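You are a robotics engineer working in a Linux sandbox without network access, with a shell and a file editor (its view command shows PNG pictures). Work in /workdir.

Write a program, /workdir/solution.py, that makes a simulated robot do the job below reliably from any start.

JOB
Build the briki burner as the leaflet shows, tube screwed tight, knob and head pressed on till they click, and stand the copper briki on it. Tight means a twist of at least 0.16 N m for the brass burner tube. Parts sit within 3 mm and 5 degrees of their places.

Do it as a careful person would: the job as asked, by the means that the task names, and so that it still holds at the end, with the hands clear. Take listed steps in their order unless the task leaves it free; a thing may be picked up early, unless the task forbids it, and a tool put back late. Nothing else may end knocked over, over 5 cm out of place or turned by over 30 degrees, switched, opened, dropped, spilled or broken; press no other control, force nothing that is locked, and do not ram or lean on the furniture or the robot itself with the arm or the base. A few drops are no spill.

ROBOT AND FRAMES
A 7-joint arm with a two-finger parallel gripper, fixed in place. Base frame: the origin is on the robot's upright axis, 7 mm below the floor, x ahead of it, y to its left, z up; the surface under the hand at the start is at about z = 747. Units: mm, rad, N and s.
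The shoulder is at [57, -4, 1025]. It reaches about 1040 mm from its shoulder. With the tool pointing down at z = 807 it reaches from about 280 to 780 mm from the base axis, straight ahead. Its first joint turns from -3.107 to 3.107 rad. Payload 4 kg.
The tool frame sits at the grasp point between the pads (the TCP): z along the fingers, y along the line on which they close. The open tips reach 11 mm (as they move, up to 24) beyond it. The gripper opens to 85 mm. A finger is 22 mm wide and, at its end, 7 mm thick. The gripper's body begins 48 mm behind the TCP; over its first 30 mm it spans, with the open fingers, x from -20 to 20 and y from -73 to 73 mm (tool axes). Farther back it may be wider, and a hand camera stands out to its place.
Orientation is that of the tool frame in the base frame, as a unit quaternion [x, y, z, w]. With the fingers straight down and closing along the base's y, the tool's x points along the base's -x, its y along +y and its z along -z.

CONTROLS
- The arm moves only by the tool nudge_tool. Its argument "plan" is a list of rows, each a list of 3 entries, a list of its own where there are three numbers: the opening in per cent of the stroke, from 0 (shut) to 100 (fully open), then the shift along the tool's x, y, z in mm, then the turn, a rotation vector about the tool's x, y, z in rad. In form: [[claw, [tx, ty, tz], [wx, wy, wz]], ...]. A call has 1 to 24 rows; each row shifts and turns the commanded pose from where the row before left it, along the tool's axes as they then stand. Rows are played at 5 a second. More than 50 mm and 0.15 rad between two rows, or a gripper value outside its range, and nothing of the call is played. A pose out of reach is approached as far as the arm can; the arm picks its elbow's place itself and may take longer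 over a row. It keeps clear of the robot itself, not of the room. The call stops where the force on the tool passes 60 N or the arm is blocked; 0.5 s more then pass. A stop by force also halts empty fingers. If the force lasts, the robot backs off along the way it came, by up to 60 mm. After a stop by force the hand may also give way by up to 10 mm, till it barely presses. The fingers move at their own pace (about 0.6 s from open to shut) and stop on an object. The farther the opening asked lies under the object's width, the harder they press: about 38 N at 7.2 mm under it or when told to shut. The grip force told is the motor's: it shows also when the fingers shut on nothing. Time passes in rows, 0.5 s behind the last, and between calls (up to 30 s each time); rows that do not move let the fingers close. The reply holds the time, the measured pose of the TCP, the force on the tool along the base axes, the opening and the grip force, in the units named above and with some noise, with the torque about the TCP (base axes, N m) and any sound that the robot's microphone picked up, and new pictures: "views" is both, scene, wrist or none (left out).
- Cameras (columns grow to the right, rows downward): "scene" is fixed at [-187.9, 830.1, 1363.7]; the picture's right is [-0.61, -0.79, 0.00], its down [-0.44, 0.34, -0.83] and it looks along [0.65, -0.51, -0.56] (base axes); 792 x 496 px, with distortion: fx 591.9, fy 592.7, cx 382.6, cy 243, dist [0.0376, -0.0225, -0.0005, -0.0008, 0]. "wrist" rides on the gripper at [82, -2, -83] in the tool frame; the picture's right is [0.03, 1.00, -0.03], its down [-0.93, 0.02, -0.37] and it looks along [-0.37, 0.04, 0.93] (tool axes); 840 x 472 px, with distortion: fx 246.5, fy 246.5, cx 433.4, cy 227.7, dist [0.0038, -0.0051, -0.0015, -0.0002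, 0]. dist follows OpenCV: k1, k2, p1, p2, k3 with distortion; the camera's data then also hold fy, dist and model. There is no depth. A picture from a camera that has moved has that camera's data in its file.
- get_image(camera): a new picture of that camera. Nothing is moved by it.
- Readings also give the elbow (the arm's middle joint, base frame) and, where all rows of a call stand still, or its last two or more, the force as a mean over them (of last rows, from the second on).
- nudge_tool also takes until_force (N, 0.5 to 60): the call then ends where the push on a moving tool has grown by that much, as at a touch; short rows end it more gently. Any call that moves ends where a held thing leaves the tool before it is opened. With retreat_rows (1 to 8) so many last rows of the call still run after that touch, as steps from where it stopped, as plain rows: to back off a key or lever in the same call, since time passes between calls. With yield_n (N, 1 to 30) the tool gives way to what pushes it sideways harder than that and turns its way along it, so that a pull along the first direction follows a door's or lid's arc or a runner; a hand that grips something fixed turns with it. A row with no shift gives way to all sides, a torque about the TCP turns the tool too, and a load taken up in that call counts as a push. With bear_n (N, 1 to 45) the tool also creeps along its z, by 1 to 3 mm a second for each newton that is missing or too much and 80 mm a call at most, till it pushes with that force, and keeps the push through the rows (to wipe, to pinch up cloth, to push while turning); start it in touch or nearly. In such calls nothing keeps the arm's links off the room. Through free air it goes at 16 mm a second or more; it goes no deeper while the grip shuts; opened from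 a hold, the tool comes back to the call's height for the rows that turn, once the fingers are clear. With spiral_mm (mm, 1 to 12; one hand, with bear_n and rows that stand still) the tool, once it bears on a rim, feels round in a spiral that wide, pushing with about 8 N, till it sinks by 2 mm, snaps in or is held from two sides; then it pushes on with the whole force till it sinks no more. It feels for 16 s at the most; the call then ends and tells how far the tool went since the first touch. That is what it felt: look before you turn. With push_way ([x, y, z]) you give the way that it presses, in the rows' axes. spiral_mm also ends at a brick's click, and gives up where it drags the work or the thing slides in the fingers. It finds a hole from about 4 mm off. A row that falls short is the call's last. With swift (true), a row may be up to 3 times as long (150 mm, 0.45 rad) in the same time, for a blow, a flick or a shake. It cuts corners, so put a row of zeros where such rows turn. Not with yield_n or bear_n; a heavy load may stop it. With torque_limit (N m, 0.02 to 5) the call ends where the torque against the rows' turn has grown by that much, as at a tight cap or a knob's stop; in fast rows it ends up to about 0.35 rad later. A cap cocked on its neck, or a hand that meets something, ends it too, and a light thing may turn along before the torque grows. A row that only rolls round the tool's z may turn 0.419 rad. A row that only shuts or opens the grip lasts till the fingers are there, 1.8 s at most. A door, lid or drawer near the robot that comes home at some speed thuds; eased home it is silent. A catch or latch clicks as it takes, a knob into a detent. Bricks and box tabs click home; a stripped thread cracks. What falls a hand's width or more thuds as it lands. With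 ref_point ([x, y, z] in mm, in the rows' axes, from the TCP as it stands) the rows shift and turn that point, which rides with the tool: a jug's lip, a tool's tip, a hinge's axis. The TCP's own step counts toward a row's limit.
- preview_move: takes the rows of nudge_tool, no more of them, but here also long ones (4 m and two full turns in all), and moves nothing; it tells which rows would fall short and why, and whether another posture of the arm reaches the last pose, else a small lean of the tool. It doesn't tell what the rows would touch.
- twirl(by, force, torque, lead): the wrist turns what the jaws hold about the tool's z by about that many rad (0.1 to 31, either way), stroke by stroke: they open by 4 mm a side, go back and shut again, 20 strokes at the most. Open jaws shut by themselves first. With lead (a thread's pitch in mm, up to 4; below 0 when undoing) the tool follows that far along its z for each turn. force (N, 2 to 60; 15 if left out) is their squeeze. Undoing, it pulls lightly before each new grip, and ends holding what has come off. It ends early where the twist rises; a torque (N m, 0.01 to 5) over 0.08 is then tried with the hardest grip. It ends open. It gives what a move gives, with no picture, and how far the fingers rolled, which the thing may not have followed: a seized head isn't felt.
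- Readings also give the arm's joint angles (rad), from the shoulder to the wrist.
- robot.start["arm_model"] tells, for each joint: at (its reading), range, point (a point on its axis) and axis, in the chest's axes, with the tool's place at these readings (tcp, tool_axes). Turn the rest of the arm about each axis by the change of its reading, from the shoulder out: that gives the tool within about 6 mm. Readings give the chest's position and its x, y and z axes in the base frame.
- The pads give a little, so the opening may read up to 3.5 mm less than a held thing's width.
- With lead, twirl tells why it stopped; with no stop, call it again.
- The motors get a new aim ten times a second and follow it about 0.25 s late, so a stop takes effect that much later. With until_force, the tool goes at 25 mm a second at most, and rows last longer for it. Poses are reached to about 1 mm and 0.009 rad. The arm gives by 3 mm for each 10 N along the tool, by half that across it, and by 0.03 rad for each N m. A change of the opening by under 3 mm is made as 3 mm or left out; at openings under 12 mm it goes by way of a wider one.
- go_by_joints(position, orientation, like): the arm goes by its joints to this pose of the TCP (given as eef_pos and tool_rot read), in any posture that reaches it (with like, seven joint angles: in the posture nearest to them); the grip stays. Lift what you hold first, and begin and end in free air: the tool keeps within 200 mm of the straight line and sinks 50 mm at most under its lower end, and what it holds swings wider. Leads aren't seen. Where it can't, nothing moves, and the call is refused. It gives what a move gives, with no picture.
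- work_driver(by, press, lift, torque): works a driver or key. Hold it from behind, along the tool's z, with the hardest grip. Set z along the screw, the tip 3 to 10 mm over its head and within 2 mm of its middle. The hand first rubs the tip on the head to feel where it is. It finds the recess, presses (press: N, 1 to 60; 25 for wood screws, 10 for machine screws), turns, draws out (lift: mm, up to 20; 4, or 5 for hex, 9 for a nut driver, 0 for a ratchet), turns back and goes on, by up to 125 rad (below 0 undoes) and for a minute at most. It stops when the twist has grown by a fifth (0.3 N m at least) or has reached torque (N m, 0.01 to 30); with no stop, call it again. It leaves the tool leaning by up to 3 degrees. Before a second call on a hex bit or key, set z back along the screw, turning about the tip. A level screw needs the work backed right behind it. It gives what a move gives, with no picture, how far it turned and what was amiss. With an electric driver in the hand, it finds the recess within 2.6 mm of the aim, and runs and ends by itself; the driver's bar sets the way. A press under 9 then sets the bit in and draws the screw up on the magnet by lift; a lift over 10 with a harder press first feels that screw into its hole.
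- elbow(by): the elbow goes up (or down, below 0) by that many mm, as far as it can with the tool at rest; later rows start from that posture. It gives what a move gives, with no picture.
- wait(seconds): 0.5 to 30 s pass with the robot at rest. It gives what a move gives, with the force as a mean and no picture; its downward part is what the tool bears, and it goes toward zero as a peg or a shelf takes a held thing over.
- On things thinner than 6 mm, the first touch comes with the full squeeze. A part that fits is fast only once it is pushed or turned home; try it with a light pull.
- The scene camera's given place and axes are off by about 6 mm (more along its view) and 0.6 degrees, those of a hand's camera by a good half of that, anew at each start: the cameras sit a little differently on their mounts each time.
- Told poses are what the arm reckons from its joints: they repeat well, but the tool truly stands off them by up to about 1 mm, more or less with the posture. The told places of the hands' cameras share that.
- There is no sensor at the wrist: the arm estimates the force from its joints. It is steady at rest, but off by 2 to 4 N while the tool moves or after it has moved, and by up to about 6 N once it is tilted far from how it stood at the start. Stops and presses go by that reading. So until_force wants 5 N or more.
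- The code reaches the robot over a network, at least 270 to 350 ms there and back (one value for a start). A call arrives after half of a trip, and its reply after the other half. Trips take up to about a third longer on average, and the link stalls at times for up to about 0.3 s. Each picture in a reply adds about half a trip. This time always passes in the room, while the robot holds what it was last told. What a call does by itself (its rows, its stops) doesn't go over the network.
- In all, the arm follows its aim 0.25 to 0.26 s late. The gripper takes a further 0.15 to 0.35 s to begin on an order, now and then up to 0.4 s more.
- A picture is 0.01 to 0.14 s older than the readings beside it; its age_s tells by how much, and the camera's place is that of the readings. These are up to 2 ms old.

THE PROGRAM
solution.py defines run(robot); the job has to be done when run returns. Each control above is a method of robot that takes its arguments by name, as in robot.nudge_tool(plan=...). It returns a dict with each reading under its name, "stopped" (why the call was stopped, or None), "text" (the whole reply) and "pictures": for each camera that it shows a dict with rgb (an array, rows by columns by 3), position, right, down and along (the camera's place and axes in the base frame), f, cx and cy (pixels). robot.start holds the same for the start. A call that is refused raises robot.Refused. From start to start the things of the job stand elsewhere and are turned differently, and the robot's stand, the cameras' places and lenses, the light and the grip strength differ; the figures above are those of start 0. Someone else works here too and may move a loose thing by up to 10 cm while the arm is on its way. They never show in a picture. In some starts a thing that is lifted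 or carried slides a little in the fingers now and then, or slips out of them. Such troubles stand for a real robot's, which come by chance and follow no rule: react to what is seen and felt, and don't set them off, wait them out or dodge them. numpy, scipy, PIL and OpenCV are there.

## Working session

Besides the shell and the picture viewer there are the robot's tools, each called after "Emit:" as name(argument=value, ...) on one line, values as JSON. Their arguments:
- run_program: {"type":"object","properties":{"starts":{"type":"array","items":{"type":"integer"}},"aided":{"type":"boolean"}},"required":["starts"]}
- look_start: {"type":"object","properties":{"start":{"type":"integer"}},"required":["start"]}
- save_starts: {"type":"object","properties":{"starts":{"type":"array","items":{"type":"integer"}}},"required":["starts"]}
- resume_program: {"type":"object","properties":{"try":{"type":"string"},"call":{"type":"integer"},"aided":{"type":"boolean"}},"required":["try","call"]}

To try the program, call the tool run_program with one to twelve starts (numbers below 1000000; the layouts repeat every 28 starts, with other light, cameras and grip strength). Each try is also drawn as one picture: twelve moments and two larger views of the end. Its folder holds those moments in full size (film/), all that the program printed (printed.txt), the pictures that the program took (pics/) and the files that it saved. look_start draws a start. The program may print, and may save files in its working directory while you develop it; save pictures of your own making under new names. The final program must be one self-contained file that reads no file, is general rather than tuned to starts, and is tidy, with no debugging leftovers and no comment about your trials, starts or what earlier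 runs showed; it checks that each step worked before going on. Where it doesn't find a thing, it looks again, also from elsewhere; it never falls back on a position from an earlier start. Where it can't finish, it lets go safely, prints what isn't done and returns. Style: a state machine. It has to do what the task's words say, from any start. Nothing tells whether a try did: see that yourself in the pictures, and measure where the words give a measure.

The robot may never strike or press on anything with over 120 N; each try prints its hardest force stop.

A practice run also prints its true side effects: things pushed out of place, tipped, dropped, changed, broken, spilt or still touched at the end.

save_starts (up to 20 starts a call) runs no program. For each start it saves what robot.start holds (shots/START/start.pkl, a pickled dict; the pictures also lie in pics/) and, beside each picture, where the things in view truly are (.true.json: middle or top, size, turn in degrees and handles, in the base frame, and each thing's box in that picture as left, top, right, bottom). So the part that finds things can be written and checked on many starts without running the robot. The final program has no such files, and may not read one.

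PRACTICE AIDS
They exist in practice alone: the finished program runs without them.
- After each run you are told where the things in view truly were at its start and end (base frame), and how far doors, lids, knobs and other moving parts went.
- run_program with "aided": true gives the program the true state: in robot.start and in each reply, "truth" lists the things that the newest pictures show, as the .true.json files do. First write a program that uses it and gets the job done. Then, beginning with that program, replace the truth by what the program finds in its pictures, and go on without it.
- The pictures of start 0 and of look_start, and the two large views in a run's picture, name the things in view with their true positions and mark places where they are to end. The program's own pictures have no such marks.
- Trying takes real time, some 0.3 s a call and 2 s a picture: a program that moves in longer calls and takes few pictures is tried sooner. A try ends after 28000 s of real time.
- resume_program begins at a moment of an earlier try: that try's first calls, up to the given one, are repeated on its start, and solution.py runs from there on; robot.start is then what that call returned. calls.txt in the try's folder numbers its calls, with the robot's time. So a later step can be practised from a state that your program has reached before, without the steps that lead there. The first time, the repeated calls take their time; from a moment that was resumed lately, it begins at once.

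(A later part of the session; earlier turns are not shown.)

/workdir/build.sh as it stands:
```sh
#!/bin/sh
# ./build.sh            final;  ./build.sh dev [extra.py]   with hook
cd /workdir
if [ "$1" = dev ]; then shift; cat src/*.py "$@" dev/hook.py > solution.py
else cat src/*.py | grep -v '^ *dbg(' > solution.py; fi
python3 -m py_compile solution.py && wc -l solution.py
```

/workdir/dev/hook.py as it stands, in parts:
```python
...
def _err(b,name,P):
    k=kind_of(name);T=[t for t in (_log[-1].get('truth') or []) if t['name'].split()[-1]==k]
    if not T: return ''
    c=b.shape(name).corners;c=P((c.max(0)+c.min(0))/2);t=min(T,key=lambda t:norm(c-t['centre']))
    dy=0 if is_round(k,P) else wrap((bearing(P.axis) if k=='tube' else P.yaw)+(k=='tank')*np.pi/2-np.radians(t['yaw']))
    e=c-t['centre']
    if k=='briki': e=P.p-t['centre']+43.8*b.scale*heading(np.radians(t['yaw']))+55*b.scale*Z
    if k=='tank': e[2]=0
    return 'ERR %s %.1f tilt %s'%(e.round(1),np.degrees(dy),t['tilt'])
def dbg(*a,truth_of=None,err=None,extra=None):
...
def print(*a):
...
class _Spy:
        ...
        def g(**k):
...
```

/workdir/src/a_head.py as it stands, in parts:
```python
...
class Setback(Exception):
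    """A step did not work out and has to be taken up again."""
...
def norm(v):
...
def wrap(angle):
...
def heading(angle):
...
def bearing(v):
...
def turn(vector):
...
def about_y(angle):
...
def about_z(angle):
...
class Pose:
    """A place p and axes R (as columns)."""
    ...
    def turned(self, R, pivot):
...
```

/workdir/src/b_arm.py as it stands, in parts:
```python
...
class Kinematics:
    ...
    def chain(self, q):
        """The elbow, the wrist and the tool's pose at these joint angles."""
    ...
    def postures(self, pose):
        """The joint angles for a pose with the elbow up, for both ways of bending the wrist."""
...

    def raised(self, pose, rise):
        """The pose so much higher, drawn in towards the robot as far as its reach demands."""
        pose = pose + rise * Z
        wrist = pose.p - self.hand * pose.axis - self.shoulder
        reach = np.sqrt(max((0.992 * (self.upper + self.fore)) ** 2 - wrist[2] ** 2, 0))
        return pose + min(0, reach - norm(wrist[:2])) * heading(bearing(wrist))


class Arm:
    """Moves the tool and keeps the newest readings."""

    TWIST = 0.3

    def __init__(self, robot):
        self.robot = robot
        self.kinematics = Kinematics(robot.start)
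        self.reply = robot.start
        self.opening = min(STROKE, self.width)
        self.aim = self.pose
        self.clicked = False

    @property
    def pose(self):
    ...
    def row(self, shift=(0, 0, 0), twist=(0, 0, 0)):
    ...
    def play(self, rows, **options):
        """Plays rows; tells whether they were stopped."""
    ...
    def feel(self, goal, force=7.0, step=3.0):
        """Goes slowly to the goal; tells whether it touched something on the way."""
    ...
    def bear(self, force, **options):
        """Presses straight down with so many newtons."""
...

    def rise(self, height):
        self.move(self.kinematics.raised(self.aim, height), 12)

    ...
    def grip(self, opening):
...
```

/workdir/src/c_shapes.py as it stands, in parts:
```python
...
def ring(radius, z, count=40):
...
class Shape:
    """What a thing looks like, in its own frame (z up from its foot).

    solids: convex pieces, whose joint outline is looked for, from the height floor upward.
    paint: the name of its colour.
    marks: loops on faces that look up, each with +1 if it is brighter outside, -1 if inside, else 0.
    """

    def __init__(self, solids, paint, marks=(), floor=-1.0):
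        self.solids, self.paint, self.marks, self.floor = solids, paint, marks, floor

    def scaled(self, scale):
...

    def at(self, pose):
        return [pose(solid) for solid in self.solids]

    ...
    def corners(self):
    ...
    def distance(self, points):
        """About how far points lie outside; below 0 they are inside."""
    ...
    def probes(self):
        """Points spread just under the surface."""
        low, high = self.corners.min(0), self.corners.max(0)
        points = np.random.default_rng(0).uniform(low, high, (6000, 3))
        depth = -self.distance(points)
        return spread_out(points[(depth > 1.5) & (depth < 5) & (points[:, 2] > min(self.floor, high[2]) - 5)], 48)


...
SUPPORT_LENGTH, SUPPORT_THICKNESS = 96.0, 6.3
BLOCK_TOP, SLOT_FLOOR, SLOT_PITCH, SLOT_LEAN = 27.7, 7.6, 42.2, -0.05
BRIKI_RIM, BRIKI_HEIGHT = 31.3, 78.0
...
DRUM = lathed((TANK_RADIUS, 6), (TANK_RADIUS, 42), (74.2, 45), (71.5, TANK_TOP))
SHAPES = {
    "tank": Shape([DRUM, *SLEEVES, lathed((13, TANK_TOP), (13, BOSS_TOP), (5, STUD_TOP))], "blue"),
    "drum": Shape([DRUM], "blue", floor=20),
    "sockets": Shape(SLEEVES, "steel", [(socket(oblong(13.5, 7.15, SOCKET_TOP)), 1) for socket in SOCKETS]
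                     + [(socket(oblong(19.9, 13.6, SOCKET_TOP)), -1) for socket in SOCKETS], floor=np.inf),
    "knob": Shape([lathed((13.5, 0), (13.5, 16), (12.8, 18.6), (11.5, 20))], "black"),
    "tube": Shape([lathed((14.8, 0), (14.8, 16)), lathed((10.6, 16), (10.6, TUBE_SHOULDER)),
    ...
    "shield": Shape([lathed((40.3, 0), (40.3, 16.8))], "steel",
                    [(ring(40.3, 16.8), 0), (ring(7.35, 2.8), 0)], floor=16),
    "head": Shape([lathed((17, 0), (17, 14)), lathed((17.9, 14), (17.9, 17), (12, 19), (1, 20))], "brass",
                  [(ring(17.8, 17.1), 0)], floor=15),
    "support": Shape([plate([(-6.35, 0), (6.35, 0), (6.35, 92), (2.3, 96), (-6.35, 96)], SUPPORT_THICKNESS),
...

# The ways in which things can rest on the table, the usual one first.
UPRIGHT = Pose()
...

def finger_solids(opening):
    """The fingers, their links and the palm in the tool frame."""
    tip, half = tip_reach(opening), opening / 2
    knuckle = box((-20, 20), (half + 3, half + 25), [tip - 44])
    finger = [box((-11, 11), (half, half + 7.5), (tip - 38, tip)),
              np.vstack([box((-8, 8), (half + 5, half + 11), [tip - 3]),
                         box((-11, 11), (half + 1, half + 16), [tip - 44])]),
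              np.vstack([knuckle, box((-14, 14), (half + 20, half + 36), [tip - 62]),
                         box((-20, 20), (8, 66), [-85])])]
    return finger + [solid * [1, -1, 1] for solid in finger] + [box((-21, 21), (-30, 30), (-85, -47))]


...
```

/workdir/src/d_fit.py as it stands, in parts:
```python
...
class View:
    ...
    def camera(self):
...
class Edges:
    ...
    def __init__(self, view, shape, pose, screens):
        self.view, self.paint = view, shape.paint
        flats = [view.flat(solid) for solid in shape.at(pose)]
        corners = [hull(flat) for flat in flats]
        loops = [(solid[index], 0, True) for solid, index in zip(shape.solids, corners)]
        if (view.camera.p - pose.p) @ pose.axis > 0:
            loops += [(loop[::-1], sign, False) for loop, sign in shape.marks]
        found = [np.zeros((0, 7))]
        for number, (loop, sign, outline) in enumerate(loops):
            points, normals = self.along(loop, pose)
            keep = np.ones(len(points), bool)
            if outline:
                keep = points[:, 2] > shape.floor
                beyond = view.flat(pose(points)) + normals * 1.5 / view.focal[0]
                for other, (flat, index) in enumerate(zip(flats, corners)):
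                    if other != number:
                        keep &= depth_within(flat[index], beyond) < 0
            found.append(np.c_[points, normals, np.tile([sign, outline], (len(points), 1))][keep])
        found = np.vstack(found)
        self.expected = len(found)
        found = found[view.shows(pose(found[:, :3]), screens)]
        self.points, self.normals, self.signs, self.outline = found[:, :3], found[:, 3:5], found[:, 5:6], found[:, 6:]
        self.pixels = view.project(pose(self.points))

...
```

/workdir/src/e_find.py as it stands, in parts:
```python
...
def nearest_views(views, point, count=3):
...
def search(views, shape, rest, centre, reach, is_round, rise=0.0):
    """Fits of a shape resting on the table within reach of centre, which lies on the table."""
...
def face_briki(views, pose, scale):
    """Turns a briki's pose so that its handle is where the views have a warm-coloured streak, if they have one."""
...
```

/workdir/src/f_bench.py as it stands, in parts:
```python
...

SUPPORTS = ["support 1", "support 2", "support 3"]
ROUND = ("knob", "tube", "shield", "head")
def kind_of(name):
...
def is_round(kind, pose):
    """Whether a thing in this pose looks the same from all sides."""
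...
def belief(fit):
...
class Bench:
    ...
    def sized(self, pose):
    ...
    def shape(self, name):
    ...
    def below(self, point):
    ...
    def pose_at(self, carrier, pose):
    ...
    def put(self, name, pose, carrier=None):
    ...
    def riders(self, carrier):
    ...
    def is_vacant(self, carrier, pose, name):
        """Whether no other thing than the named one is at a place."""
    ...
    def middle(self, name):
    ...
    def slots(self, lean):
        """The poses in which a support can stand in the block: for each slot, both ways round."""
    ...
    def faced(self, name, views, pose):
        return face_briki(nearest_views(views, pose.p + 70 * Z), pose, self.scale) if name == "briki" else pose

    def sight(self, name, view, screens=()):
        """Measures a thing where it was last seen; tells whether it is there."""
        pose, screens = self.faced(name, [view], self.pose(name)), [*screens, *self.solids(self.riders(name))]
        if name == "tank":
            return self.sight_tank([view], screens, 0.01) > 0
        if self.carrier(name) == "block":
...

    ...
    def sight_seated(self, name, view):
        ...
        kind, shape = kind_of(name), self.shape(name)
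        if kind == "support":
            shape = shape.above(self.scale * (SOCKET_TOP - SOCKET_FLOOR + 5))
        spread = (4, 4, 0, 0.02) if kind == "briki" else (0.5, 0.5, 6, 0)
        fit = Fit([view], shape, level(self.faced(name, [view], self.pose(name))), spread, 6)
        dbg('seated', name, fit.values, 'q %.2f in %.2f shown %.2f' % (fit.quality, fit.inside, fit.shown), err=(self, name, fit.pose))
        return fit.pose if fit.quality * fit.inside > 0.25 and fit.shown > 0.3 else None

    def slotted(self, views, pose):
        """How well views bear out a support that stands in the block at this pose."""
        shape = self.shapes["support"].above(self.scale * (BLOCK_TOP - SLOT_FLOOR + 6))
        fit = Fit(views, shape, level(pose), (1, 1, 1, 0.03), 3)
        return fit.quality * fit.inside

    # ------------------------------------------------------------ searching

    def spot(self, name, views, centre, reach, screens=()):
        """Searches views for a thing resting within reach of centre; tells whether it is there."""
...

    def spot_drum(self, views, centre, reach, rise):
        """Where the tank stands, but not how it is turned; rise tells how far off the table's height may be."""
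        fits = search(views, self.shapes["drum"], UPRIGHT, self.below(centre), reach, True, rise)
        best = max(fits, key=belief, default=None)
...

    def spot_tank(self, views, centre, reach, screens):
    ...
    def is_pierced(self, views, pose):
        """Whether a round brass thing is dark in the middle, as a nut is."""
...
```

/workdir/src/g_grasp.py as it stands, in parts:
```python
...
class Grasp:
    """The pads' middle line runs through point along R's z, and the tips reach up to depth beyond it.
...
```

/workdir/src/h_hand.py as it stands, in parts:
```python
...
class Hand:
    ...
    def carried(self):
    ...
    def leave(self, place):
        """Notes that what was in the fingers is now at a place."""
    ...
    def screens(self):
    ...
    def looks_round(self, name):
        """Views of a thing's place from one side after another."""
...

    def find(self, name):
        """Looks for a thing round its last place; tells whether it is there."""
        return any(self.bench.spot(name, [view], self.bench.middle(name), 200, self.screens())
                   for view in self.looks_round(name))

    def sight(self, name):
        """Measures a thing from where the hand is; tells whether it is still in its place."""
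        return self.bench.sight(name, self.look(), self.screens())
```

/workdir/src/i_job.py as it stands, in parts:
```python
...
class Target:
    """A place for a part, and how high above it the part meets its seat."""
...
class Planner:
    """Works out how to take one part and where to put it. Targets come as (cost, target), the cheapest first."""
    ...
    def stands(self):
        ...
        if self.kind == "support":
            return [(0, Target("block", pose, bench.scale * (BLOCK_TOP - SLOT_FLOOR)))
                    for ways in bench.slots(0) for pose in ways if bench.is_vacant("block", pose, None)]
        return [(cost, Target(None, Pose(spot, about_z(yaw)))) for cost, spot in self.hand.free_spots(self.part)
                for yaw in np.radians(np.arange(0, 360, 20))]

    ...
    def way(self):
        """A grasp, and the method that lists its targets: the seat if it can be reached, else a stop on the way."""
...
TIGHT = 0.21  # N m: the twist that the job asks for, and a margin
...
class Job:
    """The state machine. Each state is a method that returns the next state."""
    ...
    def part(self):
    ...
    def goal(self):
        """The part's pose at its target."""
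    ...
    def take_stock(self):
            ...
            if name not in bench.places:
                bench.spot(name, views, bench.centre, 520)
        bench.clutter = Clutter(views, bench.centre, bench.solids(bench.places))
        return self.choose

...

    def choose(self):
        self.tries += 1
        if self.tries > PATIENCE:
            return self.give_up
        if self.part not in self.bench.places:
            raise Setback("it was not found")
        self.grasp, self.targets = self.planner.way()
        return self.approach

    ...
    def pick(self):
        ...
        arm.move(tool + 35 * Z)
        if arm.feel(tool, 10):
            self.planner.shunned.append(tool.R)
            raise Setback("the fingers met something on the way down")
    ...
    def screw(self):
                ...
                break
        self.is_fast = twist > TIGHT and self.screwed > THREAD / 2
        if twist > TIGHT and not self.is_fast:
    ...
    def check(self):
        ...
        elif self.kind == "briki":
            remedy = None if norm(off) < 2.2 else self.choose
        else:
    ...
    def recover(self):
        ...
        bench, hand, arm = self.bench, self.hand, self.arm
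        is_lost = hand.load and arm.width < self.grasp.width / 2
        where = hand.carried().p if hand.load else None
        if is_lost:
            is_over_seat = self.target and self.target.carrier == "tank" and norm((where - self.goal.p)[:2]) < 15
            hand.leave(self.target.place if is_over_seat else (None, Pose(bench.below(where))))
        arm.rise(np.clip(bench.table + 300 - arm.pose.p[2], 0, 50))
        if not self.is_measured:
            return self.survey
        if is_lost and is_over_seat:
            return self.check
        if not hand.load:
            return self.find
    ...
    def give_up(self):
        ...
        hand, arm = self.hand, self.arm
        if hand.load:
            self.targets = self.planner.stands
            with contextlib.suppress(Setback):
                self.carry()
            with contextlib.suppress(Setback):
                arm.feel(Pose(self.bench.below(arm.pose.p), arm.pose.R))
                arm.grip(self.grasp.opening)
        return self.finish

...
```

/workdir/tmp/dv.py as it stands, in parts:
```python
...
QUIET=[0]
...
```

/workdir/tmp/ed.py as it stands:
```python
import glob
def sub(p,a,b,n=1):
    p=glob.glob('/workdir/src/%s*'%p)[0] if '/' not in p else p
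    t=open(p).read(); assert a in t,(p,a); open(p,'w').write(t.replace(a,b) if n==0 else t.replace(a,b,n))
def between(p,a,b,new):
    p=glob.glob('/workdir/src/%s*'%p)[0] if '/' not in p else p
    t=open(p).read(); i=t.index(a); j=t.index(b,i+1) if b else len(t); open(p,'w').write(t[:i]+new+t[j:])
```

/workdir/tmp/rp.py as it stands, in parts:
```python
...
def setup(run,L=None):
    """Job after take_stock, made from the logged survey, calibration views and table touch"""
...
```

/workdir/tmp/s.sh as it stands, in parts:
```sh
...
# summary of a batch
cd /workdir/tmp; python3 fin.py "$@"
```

```bash
cd /workdir
cat > tmp/e.py <<'EOF'
import sys; sys.path.insert(0,'/workdir/tmp')
from ed import *
# shapes: marks on the underside, more rests
between('c_','    solids: convex pieces','    def at(self','''    solids: convex pieces, whose joint outline is looked for where it is more than floor above their lowest point.
    paint: the name of its colour.
    marks: loops on faces that look up, or at height 0 on the underside;
        each with +1 if it is brighter outside, -1 if inside, else 0.
    """

    def __init__(self, solids, paint, marks=(), floor=-1.0):
        self.solids, self.paint, self.marks, self.floor = solids, paint, marks, floor

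    def scaled(self, scale):
        return Shape([scale * solid for solid in self.solids], self.paint,
                     [(scale * loop, sign) for loop, sign in self.marks], scale * self.floor)

    def above(self, floor):
        return Shape(self.solids, self.paint, self.marks, floor)

''')
sub('c_','Shape([DRUM], "blue", floor=20)','Shape([DRUM], "blue", floor=14)')
sub('c_','(points[:, 2] > min(self.floor, high[2]) - 5)], 48)','(points[:, 2] > floor - 5)], 48)')
sub('c_','        depth = -self.distance(points)\n','        depth, floor = -self.distance(points), min(low[2] + self.floor, high[2])\n')
sub('c_','(11.5, 20))], "black"),','(11.5, 20))], "black", [(ring(3.4, 0), 1)]),')
sub('c_','[(ring(40.3, 16.8), 0), (ring(7.35, 2.8), 0)]','[(ring(40.3, 16.8), 0), (ring(7.35, 2.8), 0), (ring(40.3, 0), 0), (ring(7.35, 0), 0)]')
sub('c_','[(ring(17.8, 17.1), 0)]','[(ring(17.8, 17.1), 0), (ring(17, 0), 0), (ring(6.7, 0), 1)]')
sub('d_','''        if (view.camera.p - pose.p) @ pose.axis > 0:
            loops += [(loop[::-1], sign, False) for loop, sign in shape.marks]
''','''        if (view.camera.p - pose.p) @ pose.axis > 0:
            loops += [(loop[::-1], sign, False) for loop, sign in shape.marks if loop[0, 2] > 0]
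        else:
            loops += [(loop, sign, False) for loop, sign in shape.marks if loop[0, 2] == 0]
        floor = pose(shape.corners)[:, 2].min() + shape.floor
''')
sub('d_','keep = points[:, 2] > shape.floor','keep = pose(points)[:, 2] > floor')
between('c_','# The ways in which things can rest','def finger_solids','''
def resting(kind, *leans):
    """The poses of a thing on the table, for leans given as its tilt and its turn about its own axis, in degrees."""
    turns = [about_y(tilt) @ about_z(spin) for tilt, spin in np.radians(leans)]
    return [Pose(-(SHAPES[kind].corners @ R[2]).min() * Z, R) for R in turns]


# The ways in which things can rest on the table, the usual one first.
RESTS = {
    "block": resting("block", (0, 0)),
    "knob": resting("knob", (0, 0), (90, 0), (180, 0)),
    "tube": resting("tube", (98.3, 0), (0, 0)),
    "shield": resting("shield", (0, 0), (90, 0), (180, 0)),
    "head": resting("head", (0, 0), (87, 0), (180, 0)),
    "support": resting("support", (90, 90), (90, -90), (71.8, 180), (90, 0)),
    "briki": resting("briki", (0, 0), (97, 80), (97, -80)),
}


''')
sub('f_','self.shapes["drum"], UPRIGHT,','self.shapes["drum"], Pose(),')
between('f_','    def spot(self, name','    def spot_drum(','''    def spot(self, name, views, centre, reach, screens=(), may_be_upset=True):
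        """Searches views for a thing resting within reach of centre; tells how sure it is of it, from 0 to 1."""
        if name == "tank":
            return float(self.spot_tank(views, centre, reach, screens))
        kind, options = kind_of(name), []
        for number, rest in enumerate(RESTS[kind]):
            weight = 0.85 if number and kind in ("knob", "shield", "head") else 1
            for fit in search(views, self.shape(name), self.sized(rest), self.below(centre), reach, is_round(kind, rest)):
                is_nut = kind == "head" and not number and self.is_pierced(views, fit.pose)
                if belief(fit) > 0.25 and fit.shown > 0.6 and self.is_vacant(None, fit.pose, name) and not is_nut:
                    options.append((weight * belief(fit), fit.pose))
            if options and not may_be_upset:
                break
        dbg('spot', name, [(p.p.round().tolist(), round(np.degrees(p.tilt)), round(float(b), 2)) for b, p in sorted(options, key=by_rating)[::-1][:3]], err=options and (self, name, max(options, key=by_rating)[1]))
        sureness, pose = max(options, key=by_rating, default=(0, None))
        if options:
            self.put(name, self.faced(name, views, pose))
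        return sureness

''')
sub('f_','''        return face_briki(nearest_views(views, pose.p + 70 * Z), pose, self.scale) if name == "briki" else pose
''','''        """The pose, with the handle put right if it is that of the briki standing up."""
        if name == "briki" and pose.tilt < 0.1:
            return face_briki(nearest_views(views, pose.p + 70 * Z), pose, self.scale)
        return pose
''')
sub('i_','''                bench.spot(name, views, bench.centre, 520)
''','''                bench.spot(name, views, bench.centre, 520, may_be_upset=self.tries and kind_of(name) == self.kind)
''')
between('h_','    def find(self','    def sight(self','''    def find(self, name):
        """Looks for a thing round its last place till it is sure of it; tells whether it is there."""
        views = []
        for view in self.looks_round(name):
            views.append(view)
            sureness = self.bench.spot(name, views[-1:] if self.load else views,
                                       self.bench.middle(name), 200, self.screens())
            if sureness > (0.7, 0.5, 0.35, 0)[len(views) - 1]:
                return True
        return False

''')
# grasps
between('g_','    if kind == "support":','    else:\n        height','''    if kind == "support":
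        found = [Grasp(pose, table + 1.5, s * np.array([-2, 0, 84]), R, SUPPORT_THICKNESS * s, 14, 8 - 5 * pose.tilt)
                 for R in turned((0, 180), any_slant)]
        for R in turned((90, 270), any_slant):
            # One that lies flat is too thin for slanted pads, but for their lower corners.
            aside = 10 * np.sign((pose.R @ R)[2, 0].round(2)) * R[:, 0] * (abs(pose.R[2, 1]) > 0.9)
            found += [Grasp(pose, table + 1, s * np.array([-14.75, 0, 91]) + aside, R, 42.2 * s, 9, 0, 14, 2.0),
                      Grasp(pose, table + 1, s * 68 * Z + aside, R, 12.7 * s, 9, 0, 14, 1.0)]
    elif kind == "briki" and pose.tilt < 1:
        found = [Grasp(pose, table + 3, s * 77 * Z, R, 2 * BRIKI_RIM * s, 14, 8, 20, 0.5 * abs(R[1, 1]))
                 for R in turned(all_round, any_slant)]
    elif kind == "briki":
        found = [Grasp(pose, table + 3, s * 20 * Z, R, 77.5 * s, 12, 5) for R in turned(all_round, any_slant)]
''')
# planner
sub('i_','''            return [(0, Target("block", pose, bench.scale * (BLOCK_TOP - SLOT_FLOOR)))
                    for ways in bench.slots(0) for pose in ways if bench.is_vacant("block", pose, None)]
''','''            poses = [pose for ways in bench.slots(0) for pose in ways if bench.is_vacant("block", pose, None)]
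            reaches = [norm(bench.pose_at("block", pose).p - self.kinematics.shoulder) for pose in poses]
            return sorted(((max(reach - 700, 0) / 20, Target("block", pose, bench.scale * (BLOCK_TOP - SLOT_FLOOR)))
                           for reach, pose in zip(reaches, poses)), key=by_rating)
''')
sub('i_','''        self.grasp, self.targets = self.planner.way()
''','''        self.grasp, self.targets = self.planner.way()
''')
sub('i_','''        if self.part not in self.bench.places:
            raise Setback("it was not found")
''','''        if self.kind == "support" and self.part not in self.bench.riders("tank") + self.bench.riders("block"):
            self.planner.part = next(iter(self.bench.riders("block")), self.part)
        if self.part not in self.bench.places:
            raise Setback("it was not found")
''')
sub('i_','''    def choose(self):
''','''    def choose(self):
        """Plans how to take the part. A fallen support waits till the others have left the block."""
''')
sub('i_','''        if arm.feel(tool, 10):
            self.planner''','''        if arm.feel(tool, 10) and arm.pose.p[2] > tool.p[2] + 2.5:
            self.planner''')
sub('i_','''        is_lost = hand.load and arm.width < self.grasp.width / 2
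        where = hand.carried().p if hand.load else None
        if is_lost:
            is_over_seat = self.target and self.target.carrier == "tank" and norm((where - self.goal.p)[:2]) < 15
            hand.leave(self.target.place if is_over_seat else (None, Pose(bench.below(where))))
''','''        if hand.load:
            with contextlib.suppress(Setback):
                arm.grip(0)
        if hand.load and arm.width < self.grasp.width / 2:
            where = (arm.last_holding + arm.pose.p) / 2
            is_over_seat = self.target and self.target.carrier == "tank" and norm((where - self.goal.p)[:2]) < 20
            hand.leave(self.target.place if is_over_seat else (None, Pose(bench.below(where))))
''')
sub('i_','''        if is_lost and is_over_seat:
            return self.check
''','')
sub('b_','''        self.aim = self.pose
        for sound''','''        self.aim = self.pose
        if self.width > 3:
            self.last_holding = self.pose.p
        for sound''')
sub('b_','''        self.clicked = False
''','''        self.last_holding = self.pose.p
        self.clicked = False
''')
sub('i_','remedy = None if norm(off) < 2.2 else self.choose','''is_askew = abs(wrap(seen.yaw - self.goal.yaw)) > 0.07 and self.tries < 5
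            remedy = None if norm(off) < 2.0 and not is_askew else self.choose''')
between('b_','    def raised(self','class Arm','''    def raised(self, pose, rise):
        """The pose so much higher; drawn in as far as the reach demands, and righted as far as the wrist does."""
        pose = pose + rise * Z
        for _ in range(12):
            wrist = pose.p - self.hand * pose.axis - self.shoulder
            reach = np.sqrt(max((0.992 * (self.upper + self.fore)) ** 2 - wrist[2] ** 2, 0))
            drawn = pose + min(0, reach - norm(wrist[:2])) * heading(bearing(wrist))
            if self.postures(drawn)[0, 5] < self.high[5] - 0.06:
                break
            pose = pose.turned(turn(0.08 * np.cross(pose.axis, -Z)), pose.p)
        return drawn


''')
sub('b_','TWIST = 0.3','TWIST = 0.25')
sub('b_','''    def rise(self''','''    def wrench(self):
        """Turns on while pressing down, so that the table holds the work; tells the twist reached."""
        self.grip(0)
        self.bear(12)
        before = self.reply["wrist_torque"][2]
        stopped = self.play([self.row(twist=0.01 * Z)] * 16, bear_n=12, torque_limit=self.TWIST + 0.05)
        twist = self.TWIST if stopped else self.reply["wrist_torque"][2] - before
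        self.bear(1)
        return twist

    def rise(self''')
sub('i_','''        self.is_fast = twist > TIGHT and''','''        if 0 < twist <= TIGHT:
            twist = arm.wrench()
        self.is_fast = twist > TIGHT and''')
sub('/workdir/dev/hook.py',"dy=0 if is_round(k,P) else","dy=0 if is_round(k,P) or (k!='tube' and P.tilt>.3) else")
EOF
python3 tmp/e.py; cat > dev/drop.py <<'EOF'

# dev only: drops parts on purpose
_Job=Job.__init__;_swing=Arm.swing;_J=[];_done=set()
def _init(self,robot):
    _Job(self,robot);_J.append(self);_J.append(np.random.default_rng(int(abs(robot.start['pictures']['wrist']['f'])*100)))
Job.__init__=_init
def _sw(self,goal,posture):
    job,rng=_J;n=job.hand.load
    if n and n not in _done and kind_of(n) in DROP and job.targets==job.planner.seats:
        _done.add(n);f=rng.uniform(*FRAC);q=self.joints+f*(posture-self.joints)
        _swing(self,self.kinematics.chain(q)[2],q);self.grip(self.width+4);self.grip(0);dbg('PRINT DROPPED',n,'%.2f'%f)
        _swing(self,goal,posture);raise Setback('it slipped out of the fingers')
    _swing(self,goal,posture)
Arm.swing=_sw
EOF
cat > dev/x.py <<'EOF'

STEPS=list(SUPPORTS);DROP=['support'];FRAC=(0.05,.8)
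EOF
./build.sh dev dev/x.py dev/drop.py; cd tmp; cat > p1.py <<'EOF'
from rp import *
import dv
job,L,P,V=setup('026_start64');b=job.bench
print([ (k,[ (r.p[2].round(1)) for r in v]) for k,v in RESTS.items()])
for n in SUPPORTS[1:]: del b.places[n]
for n in ('support 1','head','shield','knob','briki'):
    old=b.places[n]
    for rest in RESTS[kind_of(n)][n!='support 1':]:
        for yaw in (0.6,2.2,3.7):
            b.put(n,Pose([500,400,b.table] if n!='briki' else [600,330,b.table],about_z(yaw))@b.sized(rest));pl=Planner(job.hand,n);QUIET[0]=1;t=time.time()
            try: g,tg=pl.way();print(n,'tilt %.0f yaw %.1f'%(np.degrees(rest.tilt),yaw),tg.__name__,'slant %.2f w %.0f  %.1fs'%(g.slant,g.width,time.time()-t))
            except Setback as e: print(n,'tilt %.0f yaw %.1f'%(np.degrees(rest.tilt),yaw),e)
    b.places[n]=old
EOF
OMP_NUM_THREADS=1 python3 p1.py | tail -42
```

```text
1957 solution.py
spot briki [([622.0, 302.0, 734.0], 0, 0.8), ([623.0, 302.0, 734.0], 0, 0.48)]
spot head [([356.0, 332.0, 734.0], 0, 0.78), ([296.0, 417.0, 734.0], 0, 0.31)]
spot shield [([312.0, 264.0, 734.0], 0, 0.62)]
spot tube [([286.0, 406.0, 749.0], 98, 0.89), ([317.0, 432.0, 749.0], 98, 0.29)]
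spot knob [([548.0, 375.0, 734.0], 0, 0.88)]
[('block', [np.float64(-0.0)]), ('knob', [np.float64(-0.0), np.float64(13.5), np.float64(20.0)]), ('tube', [np.float64(17.1), np.float64(-0.0)]), ('shield', [np.float64(-0.0), np.float64(40.3), np.float64(16.8)]), ('head', [np.float64(-0.0), np.float64(17.1), np.float64(20.0)]), ('support', [np.float64(3.2), np.float64(3.2), np.float64(6.0), np.float64(6.4)]), ('briki', [np.float64(-0.0), np.float64(40.6), np.float64(40.6)])]
support 1 tilt 90 yaw 0.6 beds slant 1.57 w 12  0.5s
support 1 tilt 90 yaw 2.2 there is no way to take it
support 1 tilt 90 yaw 3.7 seats slant 0.65 w 12  0.0s
support 1 tilt 90 yaw 0.6 beds slant 1.57 w 12  0.1s
support 1 tilt 90 yaw 2.2 there is no way to take it
support 1 tilt 90 yaw 3.7 seats slant 0.65 w 12  0.0s
support 1 tilt 72 yaw 0.6 stands slant 1.18 w 6  0.1s
support 1 tilt 72 yaw 2.2 there is no way to take it
support 1 tilt 72 yaw 3.7 seats slant 0.52 w 6  0.0s
support 1 tilt 90 yaw 0.6 beds slant 1.57 w 6  0.1s
support 1 tilt 90 yaw 2.2 there is no way to take it
support 1 tilt 90 yaw 3.7 beds slant 1.57 w 6  0.2s
head tilt 87 yaw 0.6 beds slant 1.31 w 33  0.6s
head tilt 87 yaw 2.2 beds slant 1.44 w 33  0.6s
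head tilt 87 yaw 3.7 stands slant 0.52 w 33  0.4s
head tilt 180 yaw 0.6 there is no way to take it
head tilt 180 yaw 2.2 there is no way to take it
head tilt 180 yaw 3.7 there is no way to take it
shield tilt 90 yaw 0.6 beds slant 1.57 w 74  0.4s
shield tilt 90 yaw 2.2 beds slant 1.57 w 74  0.7s
shield tilt 90 yaw 3.7 seats slant 0.65 w 74  0.1s
shield tilt 180 yaw 0.6 there is no way to take it
shield tilt 180 yaw 2.2 there is no way to take it
shield tilt 180 yaw 3.7 there is no way to take it
knob tilt 90 yaw 0.6 beds slant 1.57 w 25  0.2s
knob tilt 90 yaw 2.2 beds slant 1.57 w 25  0.4s
knob tilt 90 yaw 3.7 seats slant 0.65 w 25  0.1s
knob tilt 180 yaw 0.6 there is no way to take it
knob tilt 180 yaw 2.2 there is no way to take it
knob tilt 180 yaw 3.7 there is no way to take it
briki tilt 97 yaw 0.6 beds slant 1.57 w 71  0.2s
briki tilt 97 yaw 2.2 stands slant 1.18 w 71  0.3s
briki tilt 97 yaw 3.7 stands slant 1.18 w 71  0.2s
briki tilt 97 yaw 0.6 beds slant 1.57 w 71  0.1s
briki tilt 97 yaw 2.2 stands slant 1.18 w 71  0.3s
briki tilt 97 yaw 3.7 stands slant 1.05 w 71  0.2s
```

```bash
cd /workdir && ls && wc -l src/*.py dev/*.py && cat build.sh
```

```text
__pycache__
build.sh
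dev
keep
pics
runs
shots
solution.py
src
start0
tmp
   115 src/a_head.py
   238 src/b_arm.py
   173 src/c_shapes.py
   255 src/d_fit.py
   220 src/e_find.py
   239 src/f_bench.py
    59 src/g_grasp.py
   176 src/h_hand.py
   410 src/i_job.py
    91 dev/base.py
    14 dev/drop.py
    30 dev/e1.py
    39 dev/e2.py
    17 dev/e3.py
    36 dev/e4.py
     8 dev/e5.py
    27 dev/e6.py
    56 dev/hook.py
    57 dev/vis0.py
     2 dev/x.py
  2262 total
#!/bin/sh
# ./build.sh            final;  ./build.sh dev [extra.py]   with hook
cd /workdir
if [ "$1" = dev ]; then shift; cat src/*.py "$@" dev/hook.py > solution.py
else cat src/*.py | grep -v '^ *dbg(' > solution.py; fi
python3 -m py_compile solution.py && wc -l solution.py
```

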